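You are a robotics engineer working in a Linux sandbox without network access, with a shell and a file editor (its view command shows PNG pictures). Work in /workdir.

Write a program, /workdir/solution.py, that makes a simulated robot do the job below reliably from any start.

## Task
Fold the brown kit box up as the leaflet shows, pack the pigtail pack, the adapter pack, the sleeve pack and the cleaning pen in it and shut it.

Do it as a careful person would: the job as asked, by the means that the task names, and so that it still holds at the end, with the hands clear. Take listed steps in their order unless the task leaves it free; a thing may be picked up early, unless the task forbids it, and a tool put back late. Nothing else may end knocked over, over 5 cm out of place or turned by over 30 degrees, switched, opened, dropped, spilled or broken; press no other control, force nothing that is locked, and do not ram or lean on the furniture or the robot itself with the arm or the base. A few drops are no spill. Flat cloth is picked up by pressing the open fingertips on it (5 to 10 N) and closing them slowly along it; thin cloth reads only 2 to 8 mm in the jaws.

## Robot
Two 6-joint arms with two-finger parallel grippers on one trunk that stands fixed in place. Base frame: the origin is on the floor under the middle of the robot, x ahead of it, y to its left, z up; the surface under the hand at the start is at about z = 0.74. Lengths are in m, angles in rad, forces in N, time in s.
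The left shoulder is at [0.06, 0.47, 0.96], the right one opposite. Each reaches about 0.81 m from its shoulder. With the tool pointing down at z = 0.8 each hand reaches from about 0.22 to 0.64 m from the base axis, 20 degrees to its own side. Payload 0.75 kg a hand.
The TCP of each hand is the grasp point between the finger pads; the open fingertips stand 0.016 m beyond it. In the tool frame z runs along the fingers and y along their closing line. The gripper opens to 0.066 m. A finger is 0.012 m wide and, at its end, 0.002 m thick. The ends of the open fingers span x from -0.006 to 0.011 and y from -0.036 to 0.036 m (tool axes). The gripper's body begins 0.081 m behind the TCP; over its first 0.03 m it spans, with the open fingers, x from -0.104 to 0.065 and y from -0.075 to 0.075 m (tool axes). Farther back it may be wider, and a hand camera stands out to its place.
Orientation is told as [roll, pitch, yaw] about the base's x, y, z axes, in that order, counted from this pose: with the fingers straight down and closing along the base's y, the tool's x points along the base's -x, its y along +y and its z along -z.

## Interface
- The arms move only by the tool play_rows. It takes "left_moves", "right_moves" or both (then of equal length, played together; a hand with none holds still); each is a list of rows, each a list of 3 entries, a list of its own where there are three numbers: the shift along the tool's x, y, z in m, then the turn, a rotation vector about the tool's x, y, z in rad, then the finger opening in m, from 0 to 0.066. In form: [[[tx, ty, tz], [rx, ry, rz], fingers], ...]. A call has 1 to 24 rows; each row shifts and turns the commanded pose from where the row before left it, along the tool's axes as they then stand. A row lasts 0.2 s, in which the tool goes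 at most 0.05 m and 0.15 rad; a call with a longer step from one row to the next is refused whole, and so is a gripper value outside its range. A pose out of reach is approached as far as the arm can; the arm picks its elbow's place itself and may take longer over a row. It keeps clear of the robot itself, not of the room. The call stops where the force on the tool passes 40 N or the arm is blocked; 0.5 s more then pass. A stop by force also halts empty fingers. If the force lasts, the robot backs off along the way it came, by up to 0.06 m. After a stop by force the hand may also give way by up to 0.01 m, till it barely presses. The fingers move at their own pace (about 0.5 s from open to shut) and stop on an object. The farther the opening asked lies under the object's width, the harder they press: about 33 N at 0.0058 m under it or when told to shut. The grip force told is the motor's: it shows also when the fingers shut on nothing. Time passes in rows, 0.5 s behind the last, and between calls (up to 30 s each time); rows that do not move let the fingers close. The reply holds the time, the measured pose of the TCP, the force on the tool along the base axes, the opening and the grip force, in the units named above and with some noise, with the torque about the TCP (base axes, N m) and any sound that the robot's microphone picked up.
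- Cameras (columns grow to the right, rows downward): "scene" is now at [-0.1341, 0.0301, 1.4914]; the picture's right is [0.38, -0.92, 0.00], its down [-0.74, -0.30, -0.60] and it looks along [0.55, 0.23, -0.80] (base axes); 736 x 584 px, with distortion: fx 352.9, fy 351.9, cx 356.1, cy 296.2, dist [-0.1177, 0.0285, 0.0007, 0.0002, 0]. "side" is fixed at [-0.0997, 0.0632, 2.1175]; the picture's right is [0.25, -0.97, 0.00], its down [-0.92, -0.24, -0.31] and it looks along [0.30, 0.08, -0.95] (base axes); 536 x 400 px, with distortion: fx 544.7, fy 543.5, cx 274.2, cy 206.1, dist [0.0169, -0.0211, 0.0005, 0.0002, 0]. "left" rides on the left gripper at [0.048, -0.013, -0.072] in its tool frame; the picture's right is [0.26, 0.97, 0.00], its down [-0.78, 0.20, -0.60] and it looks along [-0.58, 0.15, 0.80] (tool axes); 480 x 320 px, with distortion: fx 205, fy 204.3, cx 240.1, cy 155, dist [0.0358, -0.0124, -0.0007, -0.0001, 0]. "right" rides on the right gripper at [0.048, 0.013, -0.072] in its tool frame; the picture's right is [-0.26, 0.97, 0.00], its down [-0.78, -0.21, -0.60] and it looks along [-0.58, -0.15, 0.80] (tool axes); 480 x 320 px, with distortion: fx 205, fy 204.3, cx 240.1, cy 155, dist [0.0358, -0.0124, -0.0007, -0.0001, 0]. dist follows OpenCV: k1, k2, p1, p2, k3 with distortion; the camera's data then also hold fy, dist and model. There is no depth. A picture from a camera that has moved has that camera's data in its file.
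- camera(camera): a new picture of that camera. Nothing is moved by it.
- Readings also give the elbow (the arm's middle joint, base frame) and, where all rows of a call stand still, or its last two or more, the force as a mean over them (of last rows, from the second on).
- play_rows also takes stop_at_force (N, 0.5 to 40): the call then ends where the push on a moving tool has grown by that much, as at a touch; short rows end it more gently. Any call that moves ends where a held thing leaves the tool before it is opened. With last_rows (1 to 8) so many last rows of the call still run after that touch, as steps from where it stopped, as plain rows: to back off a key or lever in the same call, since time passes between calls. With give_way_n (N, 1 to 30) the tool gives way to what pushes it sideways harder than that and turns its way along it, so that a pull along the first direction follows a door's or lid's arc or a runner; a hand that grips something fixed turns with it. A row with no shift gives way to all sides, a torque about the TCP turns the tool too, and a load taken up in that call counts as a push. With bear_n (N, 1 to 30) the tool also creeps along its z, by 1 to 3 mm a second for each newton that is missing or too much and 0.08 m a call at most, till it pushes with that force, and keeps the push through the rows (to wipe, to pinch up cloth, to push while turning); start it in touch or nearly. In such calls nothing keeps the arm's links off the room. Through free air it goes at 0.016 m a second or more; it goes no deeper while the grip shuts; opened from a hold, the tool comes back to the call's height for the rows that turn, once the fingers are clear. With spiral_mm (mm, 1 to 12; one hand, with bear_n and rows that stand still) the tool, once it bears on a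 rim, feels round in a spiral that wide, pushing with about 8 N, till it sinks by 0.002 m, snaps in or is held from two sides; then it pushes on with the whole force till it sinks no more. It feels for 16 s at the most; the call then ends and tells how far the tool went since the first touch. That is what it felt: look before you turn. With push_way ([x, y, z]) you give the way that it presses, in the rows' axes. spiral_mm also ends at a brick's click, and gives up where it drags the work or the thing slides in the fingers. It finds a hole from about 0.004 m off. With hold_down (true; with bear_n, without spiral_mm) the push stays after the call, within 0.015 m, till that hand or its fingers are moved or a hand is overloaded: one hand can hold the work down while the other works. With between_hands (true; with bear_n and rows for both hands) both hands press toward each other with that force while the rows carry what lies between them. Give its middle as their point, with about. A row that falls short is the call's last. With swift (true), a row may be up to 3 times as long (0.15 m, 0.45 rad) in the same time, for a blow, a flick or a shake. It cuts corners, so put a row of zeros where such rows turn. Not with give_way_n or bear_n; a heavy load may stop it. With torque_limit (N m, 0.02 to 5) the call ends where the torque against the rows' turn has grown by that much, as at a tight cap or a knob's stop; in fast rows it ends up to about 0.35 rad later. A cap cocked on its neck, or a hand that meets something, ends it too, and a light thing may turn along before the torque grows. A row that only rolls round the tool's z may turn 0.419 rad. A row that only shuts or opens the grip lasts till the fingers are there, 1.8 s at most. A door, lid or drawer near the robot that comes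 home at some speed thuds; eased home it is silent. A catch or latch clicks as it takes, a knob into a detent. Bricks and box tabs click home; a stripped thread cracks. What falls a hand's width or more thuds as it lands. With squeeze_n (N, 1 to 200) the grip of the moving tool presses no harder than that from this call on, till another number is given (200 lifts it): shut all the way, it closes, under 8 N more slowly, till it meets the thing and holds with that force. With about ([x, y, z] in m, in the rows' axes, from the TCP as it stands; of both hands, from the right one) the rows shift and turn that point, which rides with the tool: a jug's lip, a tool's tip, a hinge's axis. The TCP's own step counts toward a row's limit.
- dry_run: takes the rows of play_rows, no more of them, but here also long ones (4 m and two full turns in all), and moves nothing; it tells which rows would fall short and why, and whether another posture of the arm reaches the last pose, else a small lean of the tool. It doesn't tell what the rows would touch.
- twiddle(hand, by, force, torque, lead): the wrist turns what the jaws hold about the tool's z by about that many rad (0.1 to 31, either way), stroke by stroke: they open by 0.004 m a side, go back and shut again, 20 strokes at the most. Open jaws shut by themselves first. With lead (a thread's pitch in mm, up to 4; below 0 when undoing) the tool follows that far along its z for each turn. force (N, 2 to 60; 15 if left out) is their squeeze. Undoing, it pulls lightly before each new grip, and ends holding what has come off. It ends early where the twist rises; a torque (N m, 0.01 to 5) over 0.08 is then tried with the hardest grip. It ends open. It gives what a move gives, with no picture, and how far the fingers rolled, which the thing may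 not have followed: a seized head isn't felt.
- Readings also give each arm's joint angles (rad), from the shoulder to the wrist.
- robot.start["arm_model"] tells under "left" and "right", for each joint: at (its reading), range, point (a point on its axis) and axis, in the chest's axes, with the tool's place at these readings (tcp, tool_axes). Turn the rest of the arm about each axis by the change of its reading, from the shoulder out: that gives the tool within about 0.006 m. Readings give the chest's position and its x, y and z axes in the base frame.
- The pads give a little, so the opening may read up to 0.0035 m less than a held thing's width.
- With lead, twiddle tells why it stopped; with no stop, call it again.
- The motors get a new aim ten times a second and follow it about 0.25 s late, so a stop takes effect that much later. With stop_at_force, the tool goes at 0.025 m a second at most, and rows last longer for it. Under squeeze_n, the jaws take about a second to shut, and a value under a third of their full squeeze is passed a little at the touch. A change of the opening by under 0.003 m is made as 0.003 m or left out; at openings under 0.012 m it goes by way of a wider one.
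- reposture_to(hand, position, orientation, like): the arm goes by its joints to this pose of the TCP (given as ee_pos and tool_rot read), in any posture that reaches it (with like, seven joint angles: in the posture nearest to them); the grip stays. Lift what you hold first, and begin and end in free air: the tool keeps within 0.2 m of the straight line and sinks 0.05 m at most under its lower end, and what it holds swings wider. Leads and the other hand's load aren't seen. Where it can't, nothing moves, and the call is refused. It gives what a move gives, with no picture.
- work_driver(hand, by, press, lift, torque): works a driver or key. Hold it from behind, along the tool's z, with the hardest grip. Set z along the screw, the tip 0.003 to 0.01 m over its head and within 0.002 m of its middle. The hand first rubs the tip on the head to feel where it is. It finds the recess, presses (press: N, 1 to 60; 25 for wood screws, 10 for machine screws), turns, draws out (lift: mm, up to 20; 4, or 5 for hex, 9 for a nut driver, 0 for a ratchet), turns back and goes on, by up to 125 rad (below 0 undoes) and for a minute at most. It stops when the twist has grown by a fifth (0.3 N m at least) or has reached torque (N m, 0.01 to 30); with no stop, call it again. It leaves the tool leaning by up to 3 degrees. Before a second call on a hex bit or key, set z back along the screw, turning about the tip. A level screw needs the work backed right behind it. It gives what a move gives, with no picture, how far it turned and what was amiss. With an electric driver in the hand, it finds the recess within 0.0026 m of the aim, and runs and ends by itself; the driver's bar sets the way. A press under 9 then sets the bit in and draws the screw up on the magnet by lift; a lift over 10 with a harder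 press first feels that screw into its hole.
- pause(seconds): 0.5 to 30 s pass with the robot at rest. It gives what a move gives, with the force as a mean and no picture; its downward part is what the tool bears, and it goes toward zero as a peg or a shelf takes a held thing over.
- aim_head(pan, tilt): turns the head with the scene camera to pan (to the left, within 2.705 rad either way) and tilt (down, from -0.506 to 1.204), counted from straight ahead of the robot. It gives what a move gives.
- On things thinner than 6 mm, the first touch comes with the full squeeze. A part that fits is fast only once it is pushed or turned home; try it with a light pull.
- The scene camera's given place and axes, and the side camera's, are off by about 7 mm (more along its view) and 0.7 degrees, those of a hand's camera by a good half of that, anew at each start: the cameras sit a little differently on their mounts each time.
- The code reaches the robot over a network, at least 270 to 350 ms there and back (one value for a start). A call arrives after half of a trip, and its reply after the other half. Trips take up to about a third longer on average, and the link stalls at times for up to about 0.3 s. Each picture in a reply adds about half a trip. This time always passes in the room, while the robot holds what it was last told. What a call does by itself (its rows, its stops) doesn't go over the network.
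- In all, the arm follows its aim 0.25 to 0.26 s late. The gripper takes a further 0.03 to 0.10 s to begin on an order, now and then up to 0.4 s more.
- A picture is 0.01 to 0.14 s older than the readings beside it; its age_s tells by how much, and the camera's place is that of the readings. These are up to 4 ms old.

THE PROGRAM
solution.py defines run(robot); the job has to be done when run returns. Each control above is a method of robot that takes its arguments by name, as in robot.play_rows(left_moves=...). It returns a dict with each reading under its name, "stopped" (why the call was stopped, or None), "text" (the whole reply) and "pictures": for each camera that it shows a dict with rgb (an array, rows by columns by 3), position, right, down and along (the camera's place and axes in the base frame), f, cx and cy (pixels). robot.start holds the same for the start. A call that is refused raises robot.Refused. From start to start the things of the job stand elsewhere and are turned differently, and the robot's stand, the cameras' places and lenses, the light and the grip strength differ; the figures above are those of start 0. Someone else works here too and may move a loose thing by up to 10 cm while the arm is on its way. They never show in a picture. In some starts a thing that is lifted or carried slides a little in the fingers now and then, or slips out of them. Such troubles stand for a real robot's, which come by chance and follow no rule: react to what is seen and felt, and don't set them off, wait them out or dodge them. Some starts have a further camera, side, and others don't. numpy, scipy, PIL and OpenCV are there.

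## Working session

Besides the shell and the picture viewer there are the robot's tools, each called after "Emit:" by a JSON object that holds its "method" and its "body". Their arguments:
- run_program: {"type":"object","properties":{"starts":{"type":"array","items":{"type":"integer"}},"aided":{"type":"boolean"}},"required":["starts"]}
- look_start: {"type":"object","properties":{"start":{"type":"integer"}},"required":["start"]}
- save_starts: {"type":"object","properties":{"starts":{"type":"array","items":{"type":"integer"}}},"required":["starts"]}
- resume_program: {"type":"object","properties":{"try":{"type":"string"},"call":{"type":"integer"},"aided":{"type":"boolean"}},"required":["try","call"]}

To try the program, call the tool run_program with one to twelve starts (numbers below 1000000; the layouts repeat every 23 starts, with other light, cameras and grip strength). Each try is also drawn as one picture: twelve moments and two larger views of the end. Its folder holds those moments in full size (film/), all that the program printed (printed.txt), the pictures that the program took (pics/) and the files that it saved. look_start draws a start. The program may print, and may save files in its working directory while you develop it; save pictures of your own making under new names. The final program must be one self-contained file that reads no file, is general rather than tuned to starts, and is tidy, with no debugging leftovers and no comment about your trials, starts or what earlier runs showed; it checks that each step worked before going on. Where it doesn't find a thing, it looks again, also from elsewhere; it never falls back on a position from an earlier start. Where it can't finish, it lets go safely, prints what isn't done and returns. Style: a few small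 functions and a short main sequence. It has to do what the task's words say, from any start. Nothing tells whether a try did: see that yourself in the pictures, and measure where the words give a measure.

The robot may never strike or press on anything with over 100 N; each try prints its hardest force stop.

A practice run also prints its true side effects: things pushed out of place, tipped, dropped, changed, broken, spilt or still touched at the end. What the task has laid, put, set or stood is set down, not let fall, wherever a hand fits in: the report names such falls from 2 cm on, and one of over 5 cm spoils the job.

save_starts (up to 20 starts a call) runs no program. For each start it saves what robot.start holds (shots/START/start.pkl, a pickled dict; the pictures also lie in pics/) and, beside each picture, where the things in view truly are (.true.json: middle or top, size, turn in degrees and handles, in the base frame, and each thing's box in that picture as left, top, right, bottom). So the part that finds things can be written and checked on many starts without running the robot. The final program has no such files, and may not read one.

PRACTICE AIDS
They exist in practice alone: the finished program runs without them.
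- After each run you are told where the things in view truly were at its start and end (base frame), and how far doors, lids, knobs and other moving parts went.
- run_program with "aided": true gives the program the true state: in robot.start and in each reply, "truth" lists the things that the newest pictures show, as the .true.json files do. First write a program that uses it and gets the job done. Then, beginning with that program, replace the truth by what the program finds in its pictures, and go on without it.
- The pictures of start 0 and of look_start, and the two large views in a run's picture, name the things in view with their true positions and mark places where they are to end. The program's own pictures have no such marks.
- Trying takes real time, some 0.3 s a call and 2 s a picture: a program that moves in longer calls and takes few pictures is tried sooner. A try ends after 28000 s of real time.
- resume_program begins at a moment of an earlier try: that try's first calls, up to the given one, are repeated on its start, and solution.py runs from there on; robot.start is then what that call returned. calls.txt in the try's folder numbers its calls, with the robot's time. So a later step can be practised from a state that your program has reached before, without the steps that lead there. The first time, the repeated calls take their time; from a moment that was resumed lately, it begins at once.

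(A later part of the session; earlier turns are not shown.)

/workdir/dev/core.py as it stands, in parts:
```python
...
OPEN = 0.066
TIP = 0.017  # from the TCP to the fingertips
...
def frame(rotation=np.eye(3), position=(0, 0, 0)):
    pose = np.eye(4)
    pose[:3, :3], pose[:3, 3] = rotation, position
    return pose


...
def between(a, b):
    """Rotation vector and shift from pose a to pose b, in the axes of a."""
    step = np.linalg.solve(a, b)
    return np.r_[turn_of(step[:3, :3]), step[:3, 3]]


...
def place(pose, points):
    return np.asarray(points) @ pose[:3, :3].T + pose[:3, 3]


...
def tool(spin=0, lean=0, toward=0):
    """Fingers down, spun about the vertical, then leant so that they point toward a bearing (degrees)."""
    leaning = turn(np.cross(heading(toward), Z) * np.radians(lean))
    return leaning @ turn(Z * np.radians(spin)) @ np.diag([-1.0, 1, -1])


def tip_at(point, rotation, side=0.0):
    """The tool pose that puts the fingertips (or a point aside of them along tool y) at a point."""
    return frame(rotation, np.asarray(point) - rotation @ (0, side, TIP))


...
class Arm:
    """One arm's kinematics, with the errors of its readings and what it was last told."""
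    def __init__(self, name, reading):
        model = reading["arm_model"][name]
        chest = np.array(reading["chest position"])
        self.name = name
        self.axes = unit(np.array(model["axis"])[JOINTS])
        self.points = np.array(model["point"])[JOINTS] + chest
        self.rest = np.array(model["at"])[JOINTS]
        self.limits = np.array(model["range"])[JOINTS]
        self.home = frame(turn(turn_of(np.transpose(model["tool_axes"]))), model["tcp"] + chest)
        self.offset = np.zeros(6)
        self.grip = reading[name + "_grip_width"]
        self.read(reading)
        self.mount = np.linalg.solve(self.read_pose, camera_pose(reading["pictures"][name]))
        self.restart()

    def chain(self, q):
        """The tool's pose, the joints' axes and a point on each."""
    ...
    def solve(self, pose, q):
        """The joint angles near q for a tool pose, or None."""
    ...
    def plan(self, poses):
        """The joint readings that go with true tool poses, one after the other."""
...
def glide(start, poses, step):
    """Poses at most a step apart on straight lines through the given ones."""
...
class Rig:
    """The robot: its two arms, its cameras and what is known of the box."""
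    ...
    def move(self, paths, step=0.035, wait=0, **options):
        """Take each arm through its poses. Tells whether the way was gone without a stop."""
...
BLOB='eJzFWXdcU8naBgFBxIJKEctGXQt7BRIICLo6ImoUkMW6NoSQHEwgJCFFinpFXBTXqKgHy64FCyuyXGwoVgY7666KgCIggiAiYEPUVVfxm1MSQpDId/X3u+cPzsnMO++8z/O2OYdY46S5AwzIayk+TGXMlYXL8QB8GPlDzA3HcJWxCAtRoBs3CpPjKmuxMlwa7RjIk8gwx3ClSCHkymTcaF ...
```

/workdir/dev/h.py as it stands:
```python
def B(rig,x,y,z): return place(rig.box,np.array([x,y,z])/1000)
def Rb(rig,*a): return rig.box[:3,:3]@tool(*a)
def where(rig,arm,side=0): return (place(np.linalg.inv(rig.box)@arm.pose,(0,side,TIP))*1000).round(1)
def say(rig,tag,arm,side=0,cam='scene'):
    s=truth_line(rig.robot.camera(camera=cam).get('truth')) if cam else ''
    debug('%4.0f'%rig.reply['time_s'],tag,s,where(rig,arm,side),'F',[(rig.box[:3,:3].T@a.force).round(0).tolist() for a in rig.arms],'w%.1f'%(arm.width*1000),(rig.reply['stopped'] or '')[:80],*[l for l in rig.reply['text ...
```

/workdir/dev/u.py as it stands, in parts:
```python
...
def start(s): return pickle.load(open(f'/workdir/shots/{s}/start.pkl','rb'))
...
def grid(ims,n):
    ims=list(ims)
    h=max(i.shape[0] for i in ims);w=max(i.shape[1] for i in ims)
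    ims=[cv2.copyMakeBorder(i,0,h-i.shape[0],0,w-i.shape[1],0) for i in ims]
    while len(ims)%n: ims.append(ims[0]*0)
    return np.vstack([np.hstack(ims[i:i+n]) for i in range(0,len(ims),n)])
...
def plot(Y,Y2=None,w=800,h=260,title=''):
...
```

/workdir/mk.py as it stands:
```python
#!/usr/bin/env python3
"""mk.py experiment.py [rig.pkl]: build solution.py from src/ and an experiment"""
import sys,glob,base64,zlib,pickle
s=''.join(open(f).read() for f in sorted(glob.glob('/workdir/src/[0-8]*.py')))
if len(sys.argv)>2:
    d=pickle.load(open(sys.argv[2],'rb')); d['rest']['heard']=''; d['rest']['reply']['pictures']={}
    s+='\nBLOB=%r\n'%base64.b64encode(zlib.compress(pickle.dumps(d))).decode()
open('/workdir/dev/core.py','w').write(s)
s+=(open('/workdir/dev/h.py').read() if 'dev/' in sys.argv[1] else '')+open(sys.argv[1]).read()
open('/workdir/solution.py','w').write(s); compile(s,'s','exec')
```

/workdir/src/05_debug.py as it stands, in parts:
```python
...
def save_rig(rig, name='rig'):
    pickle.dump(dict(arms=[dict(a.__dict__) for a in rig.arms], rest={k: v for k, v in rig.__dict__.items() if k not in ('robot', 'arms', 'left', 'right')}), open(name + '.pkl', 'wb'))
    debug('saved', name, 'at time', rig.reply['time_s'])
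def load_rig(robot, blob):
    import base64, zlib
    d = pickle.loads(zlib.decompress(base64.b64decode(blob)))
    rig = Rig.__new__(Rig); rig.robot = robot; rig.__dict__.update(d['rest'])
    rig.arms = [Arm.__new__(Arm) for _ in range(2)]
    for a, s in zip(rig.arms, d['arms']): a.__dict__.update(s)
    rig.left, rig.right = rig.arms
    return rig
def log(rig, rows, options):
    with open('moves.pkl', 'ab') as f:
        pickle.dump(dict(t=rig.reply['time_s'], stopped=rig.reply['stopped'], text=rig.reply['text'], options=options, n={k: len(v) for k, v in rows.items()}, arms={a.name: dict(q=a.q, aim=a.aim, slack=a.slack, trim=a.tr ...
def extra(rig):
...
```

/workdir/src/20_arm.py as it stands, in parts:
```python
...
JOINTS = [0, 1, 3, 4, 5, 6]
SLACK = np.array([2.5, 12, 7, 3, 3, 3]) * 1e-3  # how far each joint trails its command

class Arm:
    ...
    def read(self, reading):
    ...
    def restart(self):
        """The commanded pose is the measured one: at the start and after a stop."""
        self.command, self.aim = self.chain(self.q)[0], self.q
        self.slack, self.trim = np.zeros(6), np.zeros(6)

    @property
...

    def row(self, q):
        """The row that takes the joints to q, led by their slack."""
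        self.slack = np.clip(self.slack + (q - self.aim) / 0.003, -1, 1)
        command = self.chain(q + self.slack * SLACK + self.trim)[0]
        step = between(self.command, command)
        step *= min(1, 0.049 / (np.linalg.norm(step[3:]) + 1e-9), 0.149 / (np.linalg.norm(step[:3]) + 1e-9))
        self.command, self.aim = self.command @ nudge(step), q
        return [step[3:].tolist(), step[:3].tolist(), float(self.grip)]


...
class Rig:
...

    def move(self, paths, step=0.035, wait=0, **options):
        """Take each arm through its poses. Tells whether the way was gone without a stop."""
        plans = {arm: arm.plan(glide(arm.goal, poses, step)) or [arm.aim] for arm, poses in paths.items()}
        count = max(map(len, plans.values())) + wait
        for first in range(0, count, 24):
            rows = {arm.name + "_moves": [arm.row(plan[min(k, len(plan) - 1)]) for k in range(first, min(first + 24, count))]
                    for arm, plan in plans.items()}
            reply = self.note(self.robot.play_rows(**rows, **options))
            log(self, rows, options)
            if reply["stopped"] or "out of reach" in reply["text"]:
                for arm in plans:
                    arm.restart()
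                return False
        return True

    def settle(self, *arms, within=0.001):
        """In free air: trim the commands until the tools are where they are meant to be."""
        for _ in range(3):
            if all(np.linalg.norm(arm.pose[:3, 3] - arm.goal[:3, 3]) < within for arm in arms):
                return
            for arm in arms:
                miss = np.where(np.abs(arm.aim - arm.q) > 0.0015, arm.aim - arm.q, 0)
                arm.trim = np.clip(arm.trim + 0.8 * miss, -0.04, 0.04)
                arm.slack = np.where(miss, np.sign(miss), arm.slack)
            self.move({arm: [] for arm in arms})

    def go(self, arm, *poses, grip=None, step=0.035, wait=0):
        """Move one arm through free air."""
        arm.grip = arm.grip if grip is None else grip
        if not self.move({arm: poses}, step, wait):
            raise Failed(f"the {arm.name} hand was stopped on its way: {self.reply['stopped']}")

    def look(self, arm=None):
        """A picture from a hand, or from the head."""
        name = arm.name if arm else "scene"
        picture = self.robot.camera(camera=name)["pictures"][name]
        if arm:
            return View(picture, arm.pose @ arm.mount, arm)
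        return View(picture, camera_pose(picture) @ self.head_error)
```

Emit:
{"method": "resume_program", "body": {"try": "007_start7", "call": 29, "aided": true}}

```text
start 7: the program ran to its end; ended at 87 s after 34 calls; force stops 0; side effects: kit box is still touched; picture: runs/010_start7/film.png
truly, at the start (base frame, m): brown kit box middle [0.398, 0.134, 0.741], turned 4.0 degrees; pigtail pack middle [0.546, -0.128, 0.75], turned 83.0 degrees; brown kit box inside top [0.398, 0.136, 0.743], turned 4.0 degrees; adapter pack middle [0.391, -0.226, 0.751], turned 18.0 degrees; sleeve pack middle [0.463, -0.126, 0.749], turned 102.0 degrees; cleaning pen middle [0.318, -0.105, 0.749], turned -67.0 degrees; brown kit box left side middle [0.28, 0.125, 0.741], turned to 0.0 degrees (shut 90.0, open 0.0); brown kit box inner wall middle [0.411, -0.043, 0.741], turned to -0.0 degrees (shut 90.0, open 0.0); brown kit box left back ear middle [0.271, 0.242, 0.741], turned to 0.0 degrees (shut 90.0, open 0.0); brown kit box back wall middle [0.389, 0.252, 0.741], turned to -0.0 degrees (shut 90.0, open 0.0); brown kit box left front ear middle [0.289, 0.008, 0.741], turned to -0.0 degrees (shut 90.0, open 0.0); brown kit box wall top middle [0.409, -0.013, 0.741], turned to -0.0 degrees (shut 90.0, open 0.0); brown kit box front wall middle [0.407, 0.016, 0.741], turned to -0.0 degrees (shut 90.0, open 0.0); brown kit box right side middle [0.515, 0.143, 0.741], turned to 0.0 degrees (shut 90.0, open 0.0); brown kit box right back ear middle [0.506, 0.261, 0.741], turned to 0.0 degrees (shut 90.0, open 0.0); brown kit box left lid wing middle [0.272, 0.36, 0.741], turned to 0.0 degrees (shut 90.0, open 0.0)
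truly, at the end (base frame, m): brown kit box middle [0.407, 0.127, 0.741], turned 5.0 degrees; pigtail pack middle [0.546, -0.128, 0.75], turned 83.0 degrees; brown kit box inside top [0.407, 0.129, 0.743], turned 5.0 degrees; adapter pack middle [0.391, -0.226, 0.751], turned 18.0 degrees; sleeve pack middle [0.463, -0.126, 0.749], turned 102.0 degrees; cleaning pen middle [0.318, -0.105, 0.749], turned -67.0 degrees; brown kit box wall top middle [0.419, -0.021, 0.742], turned to -0.1 degrees (shut 90.0, open 0.0); brown kit box inner wall middle [0.422, -0.05, 0.742], turned to 0.1 degrees (shut 90.0, open 0.0); brown kit box front wall middle [0.417, 0.009, 0.742], turned to 0.0 degrees (shut 90.0, open 0.0); brown kit box back wall middle [0.397, 0.245, 0.741], turned to 0.0 degrees (shut 90.0, open 0.0); brown kit box left front ear middle [0.299, 0.0, 0.742], turned to 0.0 degrees (shut 90.0, open 0.0); brown kit box left side middle [0.289, 0.117, 0.742], turned to 0.0 degrees (shut 90.0, open 0.0); brown kit box left back ear middle [0.28, 0.234, 0.742], turned to 0.0 degrees (shut 90.0, open 0.0); brown kit box right side middle [0.525, 0.137, 0.742], turned to 0.0 degrees (shut 90.0, open 0.0); brown kit box right back ear middle [0.515, 0.254, 0.742], turned to 0.0 degrees (shut 90.0, open 0.0); brown kit box right front ear middle [0.534, 0.02, 0.742], turned to 0.0 degrees (shut 90.0, open 0.0)
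truly, parts that move: brown kit box left side turns from 90 (shut) to 0 (open) degrees: 0 at the start, 0 to 0 on the way, 0 at the end; brown kit box inner wall turns from 90 (shut) to 0 (open) degrees: -0 at the start, -0 to 0.1 on the way, 0.1 at the end; brown kit box left back ear turns from 90 (shut) to 0 (open) degrees: 0 at the start, 0 to 0 on the way, 0 at the end; brown kit box back wall turns from 90 (shut) to 0 (open) degrees: -0 at the start, -0 to -0 on the way, 0 at the end; brown kit box left front ear turns from 90 (shut) to 0 (open) degrees: -0 at the start, -0 to -0 on the way, 0 at the end; brown kit box wall top turns from 90 (shut) to 0 (open) degrees: -0 at the start, -0.1 to -0 on the way, -0.1 at the end; brown kit box front wall turns from 90 (shut) to 0 (open) degrees: -0 at the start, -0 to -0 on the way, 0 at the end; brown kit box right side turns from 90 (shut) to 0 (open) degrees: 0 at the start, 0 to 0 on the way, 0 at the end
  56 settled  [-3.8 48.6 10.5] F [[0.0, -1.0, 3.0], [1.0, 1.0, -2.0]] w0.0 
  58 hold 4  [-4.3 49.1  4.1] F [[-4.0, 6.0, 11.0], [1.0, 1.0, -3.0]] w0.0 
  59 hold 1  [-2.4 47.   4. ] F [[-6.0, 7.0, 17.0], [1.0, 1.0, -3.0]] w0.0 
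  60 hold -2  [-1.3 46.   3.9] F [[-8.0, 8.0, 20.0], [1.0, 1.0, -2.0]] w0.0 
  61 hold -5  [-0.1 44.4  4. ] F [[-7.0, 8.0, 22.0], [2.0, 1.0, -2.0]] w0.0 
  62 hold -8  [ 1.9 42.8  4. ] F [[-10.0, 10.0, 26.0], [1.0, 1.0, -1.0]] w0.0 
  66 settled  [  -2.4 -207.8    7.5] F [[-8.0, 8.0, 24.0], [0.0, 0.0, 2.0]] w66.0 
  67 to -208 2 box [0.405, 0.127, 0.741] yaw 5.0 tilt 0 | [  -2.7 -207.5    2.1] F [[-7.0, 8.0, 24.0], [-5.0, -5.0, 7.0]] w65.8 
  69 to -208 -2 box [0.405, 0.127, 0.741] yaw 5.0 tilt 0 | [  -2.5 -207.4    2. ] F [[-6.0, 6.0, 23.0], [-9.0, -7.0, 14.0]] w66.0 
  70 to -208 -6 box [0.405, 0.127, 0.741] yaw 5.0 tilt 0 | [  -2.4 -207.9    1.9] F [[-6.0, 7.0, 24.0], [-13.0, -12.0, 21.0]] w66.0 
  72 to -203 -6 box [0.406, 0.128, 0.741] yaw 5.0 tilt 0 | [   2.7 -203.8    1.9] F [[-8.0, 9.0, 26.0], [-11.0, -11.0, 17.0]] w66.0 
  74 to -199 -6 box [0.406, 0.128, 0.741] yaw 5.0 tilt 0 | [   4.2 -202.     2. ] F [[-6.0, 8.0, 26.0], [-10.0, -11.0, 15.0]] w66.0 
  75 to -196 -6 box [0.406, 0.128, 0.741] yaw 5.0 tilt 0 | [   5.9 -199.7    1.9] F [[-6.0, 8.0, 26.0], [-10.0, -11.0, 15.0]] w66.0 
  77 to -196 -3 box [0.406, 0.128, 0.741] yaw 5.0 tilt 0 | [   6.  -199.1    2.2] F [[-7.0, 8.0, 25.0], [4.0, 1.0, 3.0]] w66.0 
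  78 to -196 0 box [0.407, 0.128, 0.741] yaw 5.0 tilt 0 | [   5.2 -198.1    2.3] F [[-7.0, 8.0, 24.0], [-1.0, -1.0, -1.0]] w65.8 
  80 to -196 3 box [0.407, 0.127, 0.741] yaw 5.0 tilt 0 | [   1.4 -196.     2.3] F [[-7.0, 7.0, 23.0], [2.0, 3.0, -3.0]] w66.0 
  81 to -196 6 box [0.407, 0.127, 0.741] yaw 5.0 tilt 0 | [   1.  -196.2    2.5] F [[-7.0, 7.0, 23.0], [6.0, 5.0, -5.0]] w66.0 
  83 to -195 10 box [0.407, 0.127, 0.741] yaw 5.0 tilt 0 | [  -0.5 -196.9    3.8] F [[-6.0, 7.0, 23.0], [1.0, 1.0, -5.0]] w66.0 
  85 to -193 15 box [0.407, 0.127, 0.741] yaw 5.0 tilt 0 | [  -1.6 -194.5    9.4] F [[-6.0, 6.0, 22.0], [1.0, 1.0, -5.0]] w66.0 
  86 to -190 20 box [0.407, 0.127, 0.741] yaw 5.0 tilt 0 | [  -1.4 -191.3   13.3] F [[-4.0, 7.0, 23.0], [1.0, 0.0, -6.0]] w66.0 
saved rig at time 86.4
```

```bash
cd /workdir; cat > dev/e7.py <<'E'
def run(robot):
    rig=Rig(robot); L,R=rig.arms; rng=np.random.default_rng(1)
    for k in range(14):
        T={}
        for arm,s in ((L,1),(R,-1)):
            while True:
                p=np.array([rng.uniform(.24,.44),s*rng.uniform(.02 if (k%2==0)==(s>0) else .24,.14 if (k%2==0)==(s>0) else .36),rng.uniform(.86,.92)])
                pose=frame(tool(rng.uniform(-60,60),rng.uniform(0,35),s*rng.uniform(-110,-20)),p)
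                try: arm.plan(glide(arm.goal,[pose],.035)); break
                except Failed: pass
            T[arm]=[pose]
        rig.move(T)
        for i in range(3):
            try: rig.move({a:[frame(T[a][0][:3,:3],T[a][0][:3,3]+rng.normal(size=3)*.012)] for a in rig.arms},step=.008,wait=2*(i==1))
            except Failed: pass
E
./mk.py dev/e7.py
```

```text
(no output)
```

Emit:
{"method": "run_program", "body": {"starts": [7,1,10]}}

```text
start 7: the program ran to its end; ended at 112 s after 56 calls; force stops 0; side effects: none; picture: runs/011_start7/film.png
truly, at the start (base frame, m): brown kit box middle [0.398, 0.134, 0.741], turned 4.0 degrees; pigtail pack middle [0.546, -0.128, 0.75], turned 83.0 degrees; brown kit box inside top [0.398, 0.136, 0.743], turned 4.0 degrees; adapter pack middle [0.391, -0.226, 0.751], turned 18.0 degrees; sleeve pack middle [0.463, -0.126, 0.749], turned 102.0 degrees; cleaning pen middle [0.318, -0.105, 0.749], turned -67.0 degrees; brown kit box left side middle [0.28, 0.125, 0.741], turned to 0.0 degrees (shut 90.0, open 0.0); brown kit box inner wall middle [0.411, -0.043, 0.741], turned to -0.0 degrees (shut 90.0, open 0.0); brown kit box left back ear middle [0.271, 0.242, 0.741], turned to 0.0 degrees (shut 90.0, open 0.0); brown kit box back wall middle [0.389, 0.252, 0.741], turned to -0.0 degrees (shut 90.0, open 0.0); brown kit box left front ear middle [0.289, 0.008, 0.741], turned to -0.0 degrees (shut 90.0, open 0.0); brown kit box wall top middle [0.409, -0.013, 0.741], turned to -0.0 degrees (shut 90.0, open 0.0); brown kit box front wall middle [0.407, 0.016, 0.741], turned to -0.0 degrees (shut 90.0, open 0.0); brown kit box right side middle [0.515, 0.143, 0.741], turned to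 0.0 degrees (shut 90.0, open 0.0); brown kit box right back ear middle [0.506, 0.261, 0.741], turned to 0.0 degrees (shut 90.0, open 0.0); brown kit box left lid wing middle [0.272, 0.36, 0.741], turned to 0.0 degrees (shut 90.0, open 0.0)
truly, at the end (base frame, m): brown kit box middle [0.398, 0.134, 0.741], turned 4.0 degrees; pigtail pack middle [0.546, -0.128, 0.75], turned 83.0 degrees; brown kit box inside top [0.398, 0.136, 0.743], turned 4.0 degrees; adapter pack middle [0.391, -0.226, 0.751], turned 18.0 degrees; sleeve pack middle [0.463, -0.126, 0.749], turned 102.0 degrees; cleaning pen middle [0.318, -0.105, 0.749], turned -67.0 degrees; brown kit box left front ear middle [0.289, 0.008, 0.741], turned to -0.0 degrees (shut 90.0, open 0.0); brown kit box inner wall middle [0.411, -0.043, 0.741], turned to -0.0 degrees (shut 90.0, open 0.0); brown kit box wall top middle [0.409, -0.013, 0.741], turned to -0.0 degrees (shut 90.0, open 0.0); brown kit box front wall middle [0.407, 0.016, 0.741], turned to -0.0 degrees (shut 90.0, open 0.0); brown kit box back wall middle [0.389, 0.252, 0.741], turned to -0.0 degrees (shut 90.0, open 0.0); brown kit box left back ear middle [0.271, 0.242, 0.741], turned to 0.0 degrees (shut 90.0, open 0.0); brown kit box left side middle [0.28, 0.125, 0.741], turned to 0.0 degrees (shut 90.0, open 0.0); brown kit box lid middle [0.38, 0.365, 0.741], turned to 0.0 degrees (shut 90.0, open 0.0); brown kit box left lid wing middle [0.272, 0.36, 0.741], turned to 0.0 degrees (shut 90.0, open 0.0); brown kit box right back ear middle [0.506, 0.261, 0.741], turned to 0.0 degrees (shut 90.0, open 0.0)
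truly, parts that move: brown kit box left side turns from 90 (shut) to 0 (open) degrees: 0 at the start, 0 to 0 on the way, 0 at the end; brown kit box inner wall turns from 90 (shut) to 0 (open) degrees: -0 at the start, -0 to -0 on the way, -0 at the end; brown kit box left back ear turns from 90 (shut) to 0 (open) degrees: 0 at the start, 0 to 0 on the way, 0 at the end; brown kit box back wall turns from 90 (shut) to 0 (open) degrees: -0 at the start, -0 to -0 on the way, -0 at the end; brown kit box left front ear turns from 90 (shut) to 0 (open) degrees: -0 at the start, -0 to -0 on the way, -0 at the end; brown kit box wall top turns from 90 (shut) to 0 (open) degrees: -0 at the start, -0 to -0 on the way, -0 at the end; brown kit box front wall turns from 90 (shut) to 0 (open) degrees: -0 at the start, -0 to -0 on the way, -0 at the end; brown kit box right side turns from 90 (shut) to 0 (open) degrees: 0 at the start, 0 to 0 on the way, 0 at the end

start 1: the program ran to its end; ended at 110 s after 56 calls; force stops 0; side effects: none; picture: runs/011_start1/film.png
truly, at the start (base frame, m): brown kit box middle [0.419, 0.138, 0.741], turned -15.0 degrees; pigtail pack middle [0.556, -0.209, 0.75], turned 132.0 degrees; brown kit box inside top [0.42, 0.14, 0.743], turned -15.0 degrees; adapter pack middle [0.514, -0.115, 0.751], turned -15.0 degrees; sleeve pack middle [0.373, -0.144, 0.749], turned -89.0 degrees; cleaning pen middle [0.264, -0.143, 0.749], turned -105.0 degrees; brown kit box left side middle [0.305, 0.169, 0.741], turned to 0.0 degrees (shut 90.0, open 0.0); brown kit box left front ear middle [0.275, 0.055, 0.741], turned to -0.0 degrees (shut 90.0, open 0.0); brown kit box front wall middle [0.389, 0.024, 0.741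], turned to -0.0 degrees (shut 90.0, open 0.0); brown kit box wall top middle [0.381, -0.005, 0.741], turned to -0.0 degrees (shut 90.0, open 0.0); brown kit box left back ear middle [0.335, 0.282, 0.741], turned to 0.0 degrees (shut 90.0, open 0.0); brown kit box back wall middle [0.449, 0.253, 0.741], turned to -0.0 degrees (shut 90.0, open 0.0); brown kit box inner wall middle [0.374, -0.033, 0.741], turned to -0.0 degrees (shut 90.0, open 0.0); brown kit box right side middle [0.534, 0.108, 0.741], turned to 0.0 degrees (shut 90.0, open 0.0); brown kit box right front ear middle [0.503, -0.005, 0.741], turned to -0.0 degrees (shut 90.0, open 0.0); brown kit box right back ear middle [0.563, 0.222, 0.741], turned to 0.0 degrees (shut 90.0, open 0.0)
truly, at the end (base frame, m): brown kit box middle [0.419, 0.138, 0.741], turned -15.0 degrees; pigtail pack middle [0.556, -0.209, 0.75], turned 132.0 degrees; brown kit box inside top [0.42, 0.14, 0.743], turned -15.0 degrees; adapter pack middle [0.514, -0.115, 0.751], turned -15.0 degrees; sleeve pack middle [0.373, -0.144, 0.749], turned -89.0 degrees; cleaning pen middle [0.264, -0.143, 0.749], turned -105.0 degrees; brown kit box inner wall middle [0.374, -0.033, 0.741], turned to -0.0 degrees (shut 90.0, open 0.0); brown kit box wall top middle [0.381, -0.005, 0.741], turned to -0.0 degrees (shut 90.0, open 0.0); brown kit box front wall middle [0.389, 0.024, 0.741], turned to -0.0 degrees (shut 90.0, open 0.0); brown kit box left front ear middle [0.275, 0.055, 0.741], turned to -0.0 degrees (shut 90.0, open 0.0); brown kit box left back ear middle [0.335, 0.282, 0.741], turned to 0.0 degrees (shut 90.0, open 0.0); brown kit box back wall middle [0.449, 0.253, 0.741], turned to -0.0 degrees (shut 90.0, open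 0.0); brown kit box left side middle [0.305, 0.169, 0.741], turned to 0.0 degrees (shut 90.0, open 0.0); brown kit box right front ear middle [0.503, -0.005, 0.741], turned to -0.0 degrees (shut 90.0, open 0.0); brown kit box left lid wing middle [0.375, 0.393, 0.741], turned to 0.0 degrees (shut 90.0, open 0.0); brown kit box lid middle [0.478, 0.362, 0.741], turned to 0.0 degrees (shut 90.0, open 0.0)
truly, parts that move: brown kit box left side turns from 90 (shut) to 0 (open) degrees: 0 at the start, 0 to 0 on the way, 0 at the end; brown kit box left front ear turns from 90 (shut) to 0 (open) degrees: -0 at the start, -0 to -0 on the way, -0 at the end; brown kit box front wall turns from 90 (shut) to 0 (open) degrees: -0 at the start, -0 to -0 on the way, -0 at the end; brown kit box wall top turns from 90 (shut) to 0 (open) degrees: -0 at the start, -0 to -0 on the way, -0 at the end; brown kit box left back ear turns from 90 (shut) to 0 (open) degrees: 0 at the start, 0 to 0 on the way, 0 at the end; brown kit box back wall turns from 90 (shut) to 0 (open) degrees: -0 at the start, -0 to -0 on the way, -0 at the end; brown kit box inner wall turns from 90 (shut) to 0 (open) degrees: -0 at the start, -0 to -0 on the way, -0 at the end; brown kit box right side turns from 90 (shut) to 0 (open) degrees: 0 at the start, 0 to 0 on the way, 0 at the end

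start 10: the program crashed; ended at 0 s after 1 calls; force stops 0; side effects: none; picture: runs/011_start10/film.png
truly, at the start (base frame, m): brown kit box middle [0.395, 0.222, 0.741], turned 4.0 degrees; pigtail pack middle [0.546, -0.124, 0.75], turned -32.0 degrees; brown kit box inside top [0.395, 0.224, 0.743], turned 4.0 degrees; adapter pack middle [0.57, -0.025, 0.751], turned -37.0 degrees; sleeve pack middle [0.349, -0.163, 0.749], turned -117.0 degrees; cleaning pen middle [0.34, -0.056, 0.749], turned -97.0 degrees; brown kit box left side middle [0.278, 0.213, 0.741], turned to 0.0 degrees (shut 90.0, open 0.0); brown kit box inner wall middle [0.408, 0.045, 0.741], turned to -0.0 degrees (shut 90.0, open 0.0); brown kit box front wall middle [0.404, 0.104, 0.741], turned to -0.0 degrees (shut 90.0, open 0.0); brown kit box back wall middle [0.387, 0.34, 0.741], turned to -0.0 degrees (shut 90.0, open 0.0); brown kit box left front ear middle [0.286, 0.096, 0.741], turned to -0.0 degrees (shut 90.0, open 0.0); brown kit box wall top middle [0.406, 0.074, 0.741], turned to -0.0 degrees (shut 90.0, open 0.0); brown kit box right side middle [0.513, 0.231, 0.741], turned to 0.0 degrees (shut 90.0, open 0.0); brown kit box left back ear middle [0.269, 0.331, 0.741], turned to 0.0 degrees (shut 90.0, open 0.0); brown kit box right front ear middle [0.522, 0.113, 0.741], turned to -0.0 degrees (shut 90.0, open 0.0); brown kit box right back ear middle [0.505, 0.348, 0.741], turned to 0.0 degrees (shut 90.0, open 0.0)
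truly, at the end (base frame, m): brown kit box middle [0.395, 0.222, 0.741], turned 4.0 degrees; pigtail pack middle [0.546, -0.124, 0.75], turned -32.0 degrees; brown kit box inside top [0.395, 0.224, 0.743], turned 4.0 degrees; adapter pack middle [0.57, -0.025, 0.751], turned -37.0 degrees; sleeve pack middle [0.349, -0.163, 0.749], turned -117.0 degrees; cleaning pen middle [0.34, -0.056, 0.749], turned -97.0 degrees; brown kit box left side middle [0.278, 0.213, 0.741], turned to 0.0 degrees (shut 90.0, open 0.0); brown kit box inner wall middle [0.408, 0.045, 0.741], turned to -0.0 degrees (shut 90.0, open 0.0); brown kit box front wall middle [0.404, 0.104, 0.741], turned to -0.0 degrees (shut 90.0, open 0.0); brown kit box back wall middle [0.387, 0.34, 0.741], turned to -0.0 degrees (shut 90.0, open 0.0); brown kit box left front ear middle [0.286, 0.096, 0.741], turned to -0.0 degrees (shut 90.0, open 0.0); brown kit box wall top middle [0.406, 0.074, 0.741], turned to -0.0 degrees (shut 90.0, open 0.0); brown kit box right side middle [0.513, 0.231, 0.741], turned to 0.0 degrees (shut 90.0, open 0.0); brown kit box left back ear middle [0.269, 0.331, 0.741], turned to 0.0 degrees (shut 90.0, open 0.0); brown kit box right front ear middle [0.522, 0.113, 0.741], turned to -0.0 degrees (shut 90.0, open 0.0); brown kit box right back ear middle [0.505, 0.348, 0.741], turned to 0.0 degrees (shut 90.0, open 0.0)
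truly, parts that move: brown kit box left side turns from 90 (shut) to 0 (open) degrees: 0 at the start, 0 to 0 on the way, 0 at the end; brown kit box inner wall turns from 90 (shut) to 0 (open) degrees: -0 at the start, -0 to -0 on the way, -0 at the end; brown kit box front wall turns from 90 (shut) to 0 (open) degrees: -0 at the start, -0 to -0 on the way, -0 at the end; brown kit box back wall turns from 90 (shut) to 0 (open) degrees: -0 at the start, -0 to -0 on the way, -0 at the end; brown kit box left front ear turns from 90 (shut) to 0 (open) degrees: -0 at the start, -0 to -0 on the way, -0 at the end; brown kit box wall top turns from 90 (shut) to 0 (open) degrees: -0 at the start, -0 to -0 on the way, -0 at the end; brown kit box right side turns from 90 (shut) to 0 (open) degrees: 0 at the start, 0 to 0 on the way, 0 at the end; brown kit box left back ear turns from 90 (shut) to 0 (open) degrees: 0 at the start, 0 to 0 on the way, 0 at the end
Traceback (most recent call last):
  File "solution.py", line 556, in run
    rig.move(T)
    ~~~~~~~~^^^
  File "solution.py", line 247, in move
    reply = self.note(self.robot.play_rows(**rows, **options))
                      ~~~~~~~~~~~~~~~~~~~~^^^^^^^^^^^^^^^^^^^
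Refused: 0.0661 is not a number from 0 to 0.066
```

```bash
cd /workdir; sed -i 's/self.grip = reading\[name + "_grip_width"\]/self.grip = OPEN/' src/20_arm.py; cat >> dev/u.py <<'E'
def moves(run):
    f=open(f'/workdir/runs/{run}/moves.pkl','rb'); out=[]
    while True:
        try: out.append(pickle.load(f))
        except EOFError: return out
E
cat > dev/m.py <<'E'
from u import *
from core import *
ims=[]
for run,s in (('011_start7',7),('011_start1',1)):
  M=moves(run); S=start(s); print([m['stopped'] for m in M if m['stopped']], sum('reach' in m['text'] for m in M))
  for name in ('left','right'):
    a=Arm(name,S); E=[];SL=[];LD=[];R0=[];JJ=[]
    for m in M:
        d=m['arms'][name]; qc=a.solve(d['command'],d['q']); E.append(qc-d['q']); SL.append(d['slack'])
        now,ax,pts=a.chain(d['q']); LD.append(np.cross(ax,now[:3,3]-now[:3,2]*.1-pts)[:,2]); JJ.append(np.cross(ax,place(now,(0,0,TIP))-pts).T); R0.append(d['aim']-d['q'])
    E,SL,LD,R0,JJ=map(np.array,(E,SL,LD,R0,JJ)); E*=1000; RES=[]
    print(run,name,'tip err now',(np.einsum('nij,nj->ni',JJ,R0)*1000).std(0).round(1),(np.einsum('nij,nj->ni',JJ,R0)*1000).mean(0).round(1))
    for j in range(6):
        l=LD[:,j]-LD[:,j].mean()
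        A=np.c_[np.ones(len(E)),SL[:,j],l,SL[:,j]*l]; c=np.linalg.lstsq(A.T@A+np.diag([0,0,1e-4,1e-4]),A.T@E[:,j],rcond=None)[0]; RES.append(A@c-E[:,j])
        print('  ',j,c.round(1),'load',LD[:,j].mean().round(2),LD[:,j].std().round(2),'res',(A@c-E[:,j]).std().round(1))
        if s==7: ims.append(plot(E[:,j],(A@c)[:,None],title=f'{name} {j}',h=170))
    print('  tip err fit',np.einsum('nij,jn->ni',JJ,np.array(RES)).std(0).round(1))
cv2.imwrite('a.png',grid([ims[i+6*k] for i in range(6) for k in range(2)],2))
E
cd dev; python3 m.py
```

```text
[] 0
011_start7 left tip err now [1.2 1.3 1.6] [0.6 0.5 1.8]
   0 [-1.4  2.9  0.   0. ] load 0.0 0.0 res 3.8
   1 [ -4.4  11.9  37.5 -20. ] load -0.38 0.08 res 2.6
   2 [ -1.    6.2 -77.6   8.6] load -0.27 0.02 res 4.7
   3 [  -2.2    0.8 -230.4  -38.7] load 0.01 0.02 res 6.4
   4 [ 0.3  3.7 29.1 -4.6] load -0.01 0.01 res 4.9
   5 [ 1.6  1.6 -5.5  1.1] load -0.0 0.0 res 7.0
  tip err fit [1.2 1.4 1.2]
011_start7 right tip err now [1.1 1.4 2.1] [-0.2 -0.3  0.6]
   0 [-0.1  3.   0.   0. ] load 0.0 0.0 res 2.8
   1 [ -2.5  11.   52.2 -35.7] load -0.36 0.09 res 3.3
   2 [  1.5   8.  -77.6  19.3] load -0.27 0.02 res 5.3
   3 [  -2.1    2.9 -334.7   60.2] load 0.01 0.01 res 7.8
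   4 [ -2.8   2.9  92.2 -48.3] load -0.02 0.02 res 5.3
   5 [-1.6  2.6 -9.   2.6] load 0.0 0.0 res 6.8
  tip err fit [1.2 1.2 1. ]
[] 0
011_start1 left tip err now [1.  1.2 2. ] [1.2 0.5 1.6]
   0 [-1.6  3.1  0.   0. ] load 0.0 0.0 res 4.4
   1 [ -2.7  11.1  46.  -27.5] load -0.38 0.08 res 3.4
   2 [ -2.8   7.  -40.7  19.1] load -0.27 0.02 res 4.4
   3 [  -3.5    2.1 -287.     1.8] load 0.01 0.02 res 9.4
   4 [   0.7    3.3 -109.4    7.4] load -0.01 0.01 res 4.8
   5 [ 0.5  1.4 10.4 -4.9] load 0.0 0.0 res 10.9
  tip err fit [1.1 1.2 1.3]
011_start1 right tip err now [1.3 1.7 2.5] [-0.4  1.   1.5]
   0 [-0.   2.6  0.   0. ] load 0.0 0.0 res 3.5
   1 [ -2.5  11.   54.1 -31.4] load -0.36 0.09 res 4.3
   2 [ -0.2   8.1 -13.3 -46.6] load -0.27 0.02 res 5.5
   3 [   7.2    3.5 -246.7  -15.9] load 0.01 0.01 res 8.2
   4 [ -1.5   4.3  74.6 -33.7] load -0.02 0.02 res 4.4
   5 [-6.5  2.8 -8.4 -1.3] load 0.0 0.0 res 8.2
  tip err fit [1.2 1.4 1. ]
```

View /workdir/dev/a.png

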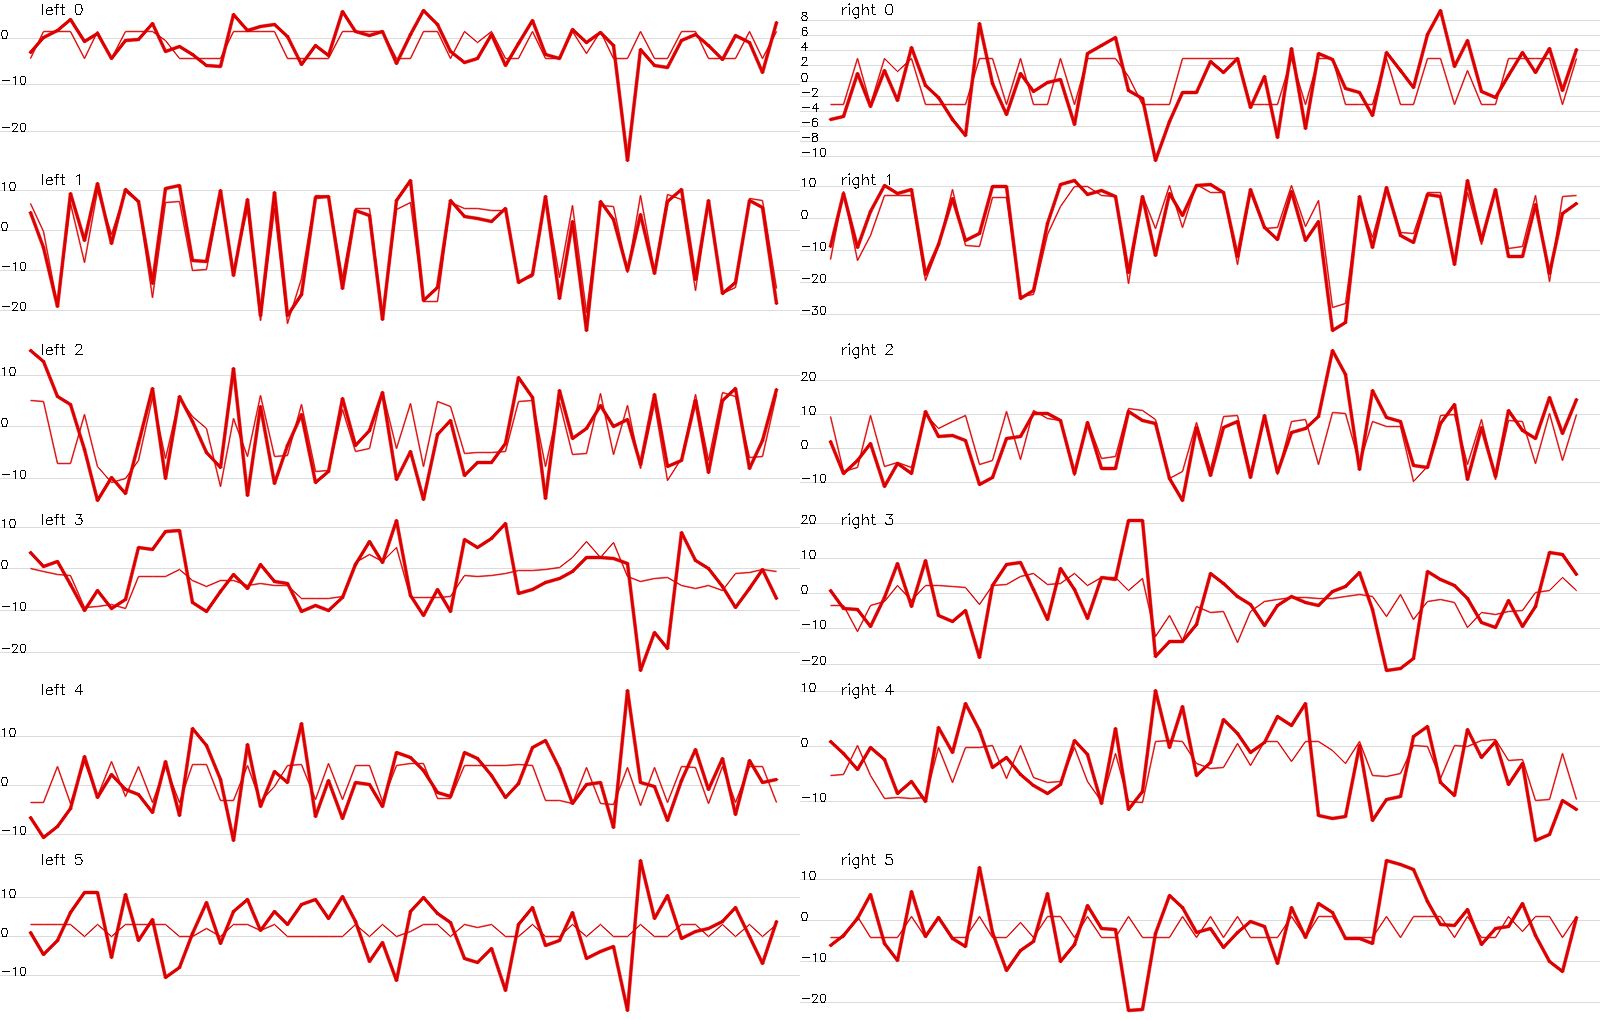

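```bash
cd /workdir; python3 - <<'E'
import re
s=open('src/20_arm.py').read()
s=s.replace("SLACK = np.array([2.5, 12, 7, 3, 3, 3]) * 1e-3  # how far each joint trails its command",
"SLACK = np.array([2.9, 11.3, 7.3, 2.5, 3.5, 2]) * 1e-3  # how far each joint trails its command\nSTIFFNESS = np.array([43, 265, 227, 78, 37, 10.4])  # N m per rad")
s=s.replace("""        self.slack, self.trim = np.zeros(6), np.zeros(6)
""","""        self.slack, self.bend = np.zeros(6), np.zeros(6)
        self.push = self.pushing = np.zeros(3)
""")
a=s.index("    def row(self, q):"); b=s.index("        step = between(self.command, command)")
s=s[:a]+'''    def row(self, q, push):
        """The row that takes the joints to q, led by their slack, by the shoulder's sag and by what a push bends them."""
        pose, axes, points = self.chain(q)
        levers = np.cross(axes, place(pose, Z * TIP) - points)
        bend = levers @ push / STIFFNESS
        self.slack = np.clip(self.slack + (q + bend - self.aim - self.bend) / 0.003, -1, 1)
        self.bend, self.pushing = bend, push
        lead = self.slack * SLACK
        reach = np.linalg.norm(place(pose, Z * -0.1)[:2] - points[1, :2])
        lead[1] += (reach - 0.37) * (0.03 * self.slack[1] - 0.047) - 0.003
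        command = self.chain(q + bend + lead)[0]
'''+s[b:]
s=s.replace("""        for first in range(0, count, 24):
            rows = {arm.name + "_moves": [arm.row(plan[min(k, len(plan) - 1)]) for k in range(first, min(first + 24, count))]
                    for arm, plan in plans.items()}
""","""        pushes = {arm: np.linspace(arm.pushing, arm.push, ramp + 1)[1:] for arm in plans}
        count = max(count, ramp)
        for first in range(0, count, 24):
            rows = {arm.name + "_moves": [arm.row(plan[min(k, len(plan) - 1)], pushes[arm][min(k, ramp - 1)])
                                          for k in range(first, min(first + 24, count))] for arm, plan in plans.items()}
""").replace("def move(self, paths, step=0.035, wait=0, **options):","def move(self, paths, step=0.035, wait=0, ramp=1, **options):")
a=s.index("    def settle("); b=s.index("    def go(")
s=s[:a]+s[b:]
open('src/20_arm.py','w').write(s)
s=open('src/05_debug.py').read()
s=s.replace("trim=a.trim","push=a.pushing").replace("    rig.left, rig.right = rig.arms\n","    rig.left, rig.right = rig.arms\n    for a in rig.arms:\n        for k,n in (('bend',6),('push',3),('pushing',3)): a.__dict__.setdefault(k,np.zeros(n))\n")
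open('src/05_debug.py','w').write(s)
E
cat >> dev/h.py <<'E'
def Fb(rig,*f): return rig.box[:3,:3]@np.array(f,float)
E
cat > dev/e6.py <<'E'
def run(robot):
    rig=load_rig(robot,BLOB); L,R=rig.arms
    RL=Rb(rig,0,25,-90)
    rig.go(L,tip_at(B(rig,0,50,100),RL),tip_at(B(rig,0,50,12),RL),grip=0); say(rig,'settled',L,0,None)
    rig.move({L:[tip_at(B(rig,0,50,3),RL)]},step=.004); say(rig,'touch',L,0,None)
    for f in (5,10,15):
        L.push=-Z*f; rig.move({L:[]},ramp=3); say(rig,'hold %d'%f,L,0,None)
    RR=Rb(rig,0,25,90); side=-0.034
    def T(y,z,RR=RR): return tip_at(B(rig,0,y,z),RR,side)
    rig.go(R,T(-210,100),T(-210,10),grip=OPEN); say(rig,'settled',R,side,None)
    for y,z,fy,fz in ((-210,0,0,-3),(-201,0,1,-2),(-201,0,3,-1),(-201,2,4,0),(-201,5,4,0),(-201,8,4,0),(-200,12,4,0),(-199,17,3,0),(-197,25,2,0),(-190,35,0,0)):
        R.push=Fb(rig,0,fy,fz); rig.move({R:[T(y,z)]},step=.004,ramp=3); say(rig,'to %d %d'%(y,z),R,side)
    rig.look(R); save_rig(rig)
E
./mk.py dev/e6.py dev/rig7.pkl
```

```text
(no output)
```

Emit:
{"method": "resume_program", "body": {"try": "007_start7", "call": 29, "aided": true}}

```text
start 7: the program ran to its end; ended at 86 s after 27 calls; force stops 0; side effects: kit box is still touched; picture: runs/012_start7/film.png
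truly, at the start (base frame, m): brown kit box middle [0.398, 0.134, 0.741], turned 4.0 degrees; pigtail pack middle [0.546, -0.128, 0.75], turned 83.0 degrees; brown kit box inside top [0.398, 0.136, 0.743], turned 4.0 degrees; adapter pack middle [0.391, -0.226, 0.751], turned 18.0 degrees; sleeve pack middle [0.463, -0.126, 0.749], turned 102.0 degrees; cleaning pen middle [0.318, -0.105, 0.749], turned -67.0 degrees; brown kit box left side middle [0.28, 0.125, 0.741], turned to 0.0 degrees (shut 90.0, open 0.0); brown kit box inner wall middle [0.411, -0.043, 0.741], turned to -0.0 degrees (shut 90.0, open 0.0); brown kit box left back ear middle [0.271, 0.242, 0.741], turned to 0.0 degrees (shut 90.0, open 0.0); brown kit box back wall middle [0.389, 0.252, 0.741], turned to -0.0 degrees (shut 90.0, open 0.0); brown kit box left front ear middle [0.289, 0.008, 0.741], turned to -0.0 degrees (shut 90.0, open 0.0); brown kit box wall top middle [0.409, -0.013, 0.741], turned to -0.0 degrees (shut 90.0, open 0.0); brown kit box front wall middle [0.407, 0.016, 0.741], turned to -0.0 degrees (shut 90.0, open 0.0); brown kit box right side middle [0.515, 0.143, 0.741], turned to 0.0 degrees (shut 90.0, open 0.0); brown kit box right back ear middle [0.506, 0.261, 0.741], turned to 0.0 degrees (shut 90.0, open 0.0); brown kit box left lid wing middle [0.272, 0.36, 0.741], turned to 0.0 degrees (shut 90.0, open 0.0)
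truly, at the end (base frame, m): brown kit box middle [0.401, 0.134, 0.741], turned 5.0 degrees; pigtail pack middle [0.546, -0.128, 0.75], turned 83.0 degrees; brown kit box inside top [0.401, 0.135, 0.743], turned 5.0 degrees; adapter pack middle [0.391, -0.226, 0.751], turned 18.0 degrees; sleeve pack middle [0.463, -0.126, 0.749], turned 102.0 degrees; cleaning pen middle [0.318, -0.105, 0.749], turned -67.0 degrees; brown kit box back wall middle [0.391, 0.251, 0.741], turned to 0.0 degrees (shut 90.0, open 0.0); brown kit box inner wall middle [0.416, -0.043, 0.742], turned to 0.6 degrees (shut 90.0, open 0.0); brown kit box wall top middle [0.413, -0.014, 0.742], turned to 0.4 degrees (shut 90.0, open 0.0); brown kit box front wall middle [0.411, 0.016, 0.742], turned to 0.0 degrees (shut 90.0, open 0.0); brown kit box left side middle [0.283, 0.124, 0.742], turned to 0.0 degrees (shut 90.0, open 0.0); brown kit box left back ear middle [0.273, 0.241, 0.742], turned to 0.0 degrees (shut 90.0, open 0.0); brown kit box right side middle [0.518, 0.144, 0.742], turned to 0.0 degrees (shut 90.0, open 0.0); brown kit box right back ear middle [0.508, 0.261, 0.742], turned to 0.0 degrees (shut 90.0, open 0.0); brown kit box left front ear middle [0.293, 0.006, 0.742], turned to 0.0 degrees (shut 90.0, open 0.0); brown kit box right front ear middle [0.528, 0.026, 0.742], turned to 0.0 degrees (shut 90.0, open 0.0)
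truly, parts that move: brown kit box left side turns from 90 (shut) to 0 (open) degrees: 0 at the start, 0 to 0 on the way, 0 at the end; brown kit box inner wall turns from 90 (shut) to 0 (open) degrees: -0 at the start, -0 to 3.8 on the way, 0.6 at the end; brown kit box left back ear turns from 90 (shut) to 0 (open) degrees: 0 at the start, 0 to 0 on the way, 0 at the end; brown kit box back wall turns from 90 (shut) to 0 (open) degrees: -0 at the start, -0 to -0 on the way, 0 at the end; brown kit box left front ear turns from 90 (shut) to 0 (open) degrees: -0 at the start, -0 to -0 on the way, 0 at the end; brown kit box wall top turns from 90 (shut) to 0 (open) degrees: -0 at the start, -0 to 4.3 on the way, 0.4 at the end; brown kit box front wall turns from 90 (shut) to 0 (open) degrees: -0 at the start, -0 to 5.2 on the way, 0 at the end; brown kit box right side turns from 90 (shut) to 0 (open) degrees: 0 at the start, 0 to 0 on the way, 0 at the end
  56 settled  [-3.7 47.7 11.7] F [[-1.0, -0.0, 3.0], [1.0, 1.0, -2.0]] w0.0 
  58 touch  [-4.7 47.   4.2] F [[-4.0, 5.0, 9.0], [1.0, 1.0, -3.0]] w0.0 
  59 hold 5  [-4.2 46.7  4.1] F [[-2.0, 1.0, 13.0], [1.0, 1.0, -1.0]] w0.0 
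  61 hold 10  [-4.2 46.8  4.1] F [[0.0, -1.0, 17.0], [1.0, 1.0, -2.0]] w0.0 
  62 hold 15  [-4.2 46.8  4.1] F [[0.0, -1.0, 21.0], [1.0, 1.0, -1.0]] w0.0 
  66 settled  [  -2.  -208.    11.3] F [[1.0, -1.0, 23.0], [1.0, 1.0, 3.0]] w66.0 
  68 to -210 0 box [0.4, 0.132, 0.741] yaw 4.0 tilt 0 | [  -4.2 -209.9   -0.4] F [[-0.0, -2.0, 21.0], [-5.0, -4.0, 10.0]] w65.8 
  69 to -201 0 box [0.4, 0.132, 0.741] yaw 4.0 tilt 0 | [   0.2 -203.9   -0.6] F [[-1.0, -1.0, 24.0], [-8.0, -10.0, 5.0]] w66.0 
  71 to -201 0 box [0.4, 0.132, 0.741] yaw 5.0 tilt 0 | [   0.9 -203.8   -0.7] F [[-2.0, 1.0, 26.0], [-5.0, -10.0, -1.0]] w66.0 
  73 to -201 2 box [0.4, 0.133, 0.741] yaw 5.0 tilt 0 | [   1.4 -203.7    0.4] F [[-1.0, 2.0, 24.0], [4.0, -5.0, -6.0]] w66.0 
  75 to -201 5 box [0.401, 0.133, 0.741] yaw 5.0 tilt 0 | WT=1 FW=2 [   2.4 -203.1    4.6] F [[-1.0, 3.0, 26.0], [3.0, -5.0, -7.0]] w66.0 
  77 to -201 8 box [0.401, 0.133, 0.741] yaw 5.0 tilt 0 | IW=2 WT=2 FW=3 [   2.6 -202.6    8.3] F [[-1.0, 2.0, 24.0], [5.0, -4.0, -6.0]] w66.0 
  79 to -200 12 box [0.401, 0.133, 0.741] yaw 5.0 tilt 0 | IW=3 WT=3 FW=4 [   2.4 -202.3   12.1] F [[-1.0, 2.0, 25.0], [1.0, -6.0, -4.0]] w66.0 
  81 to -199 17 box [0.401, 0.134, 0.741] yaw 5.0 tilt 0 | IW=4 WT=4 FW=5 [   2.7 -201.3   16.9] F [[-1.0, 2.0, 24.0], [5.0, -3.0, -5.0]] w66.0 
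  83 to -197 25 box [0.401, 0.134, 0.741] yaw 5.0 tilt 0 | [  -3.7 -188.4   28.4] F [[-1.0, 1.0, 24.0], [0.0, 1.0, -4.0]] w66.0 
  85 to -190 35 box [0.401, 0.134, 0.741] yaw 5.0 tilt 0 | [   1.5 -190.9   37.2] F [[-1.0, 1.0, 24.0], [1.0, 1.0, -5.0]] w66.0 
saved rig at time 84.9
```

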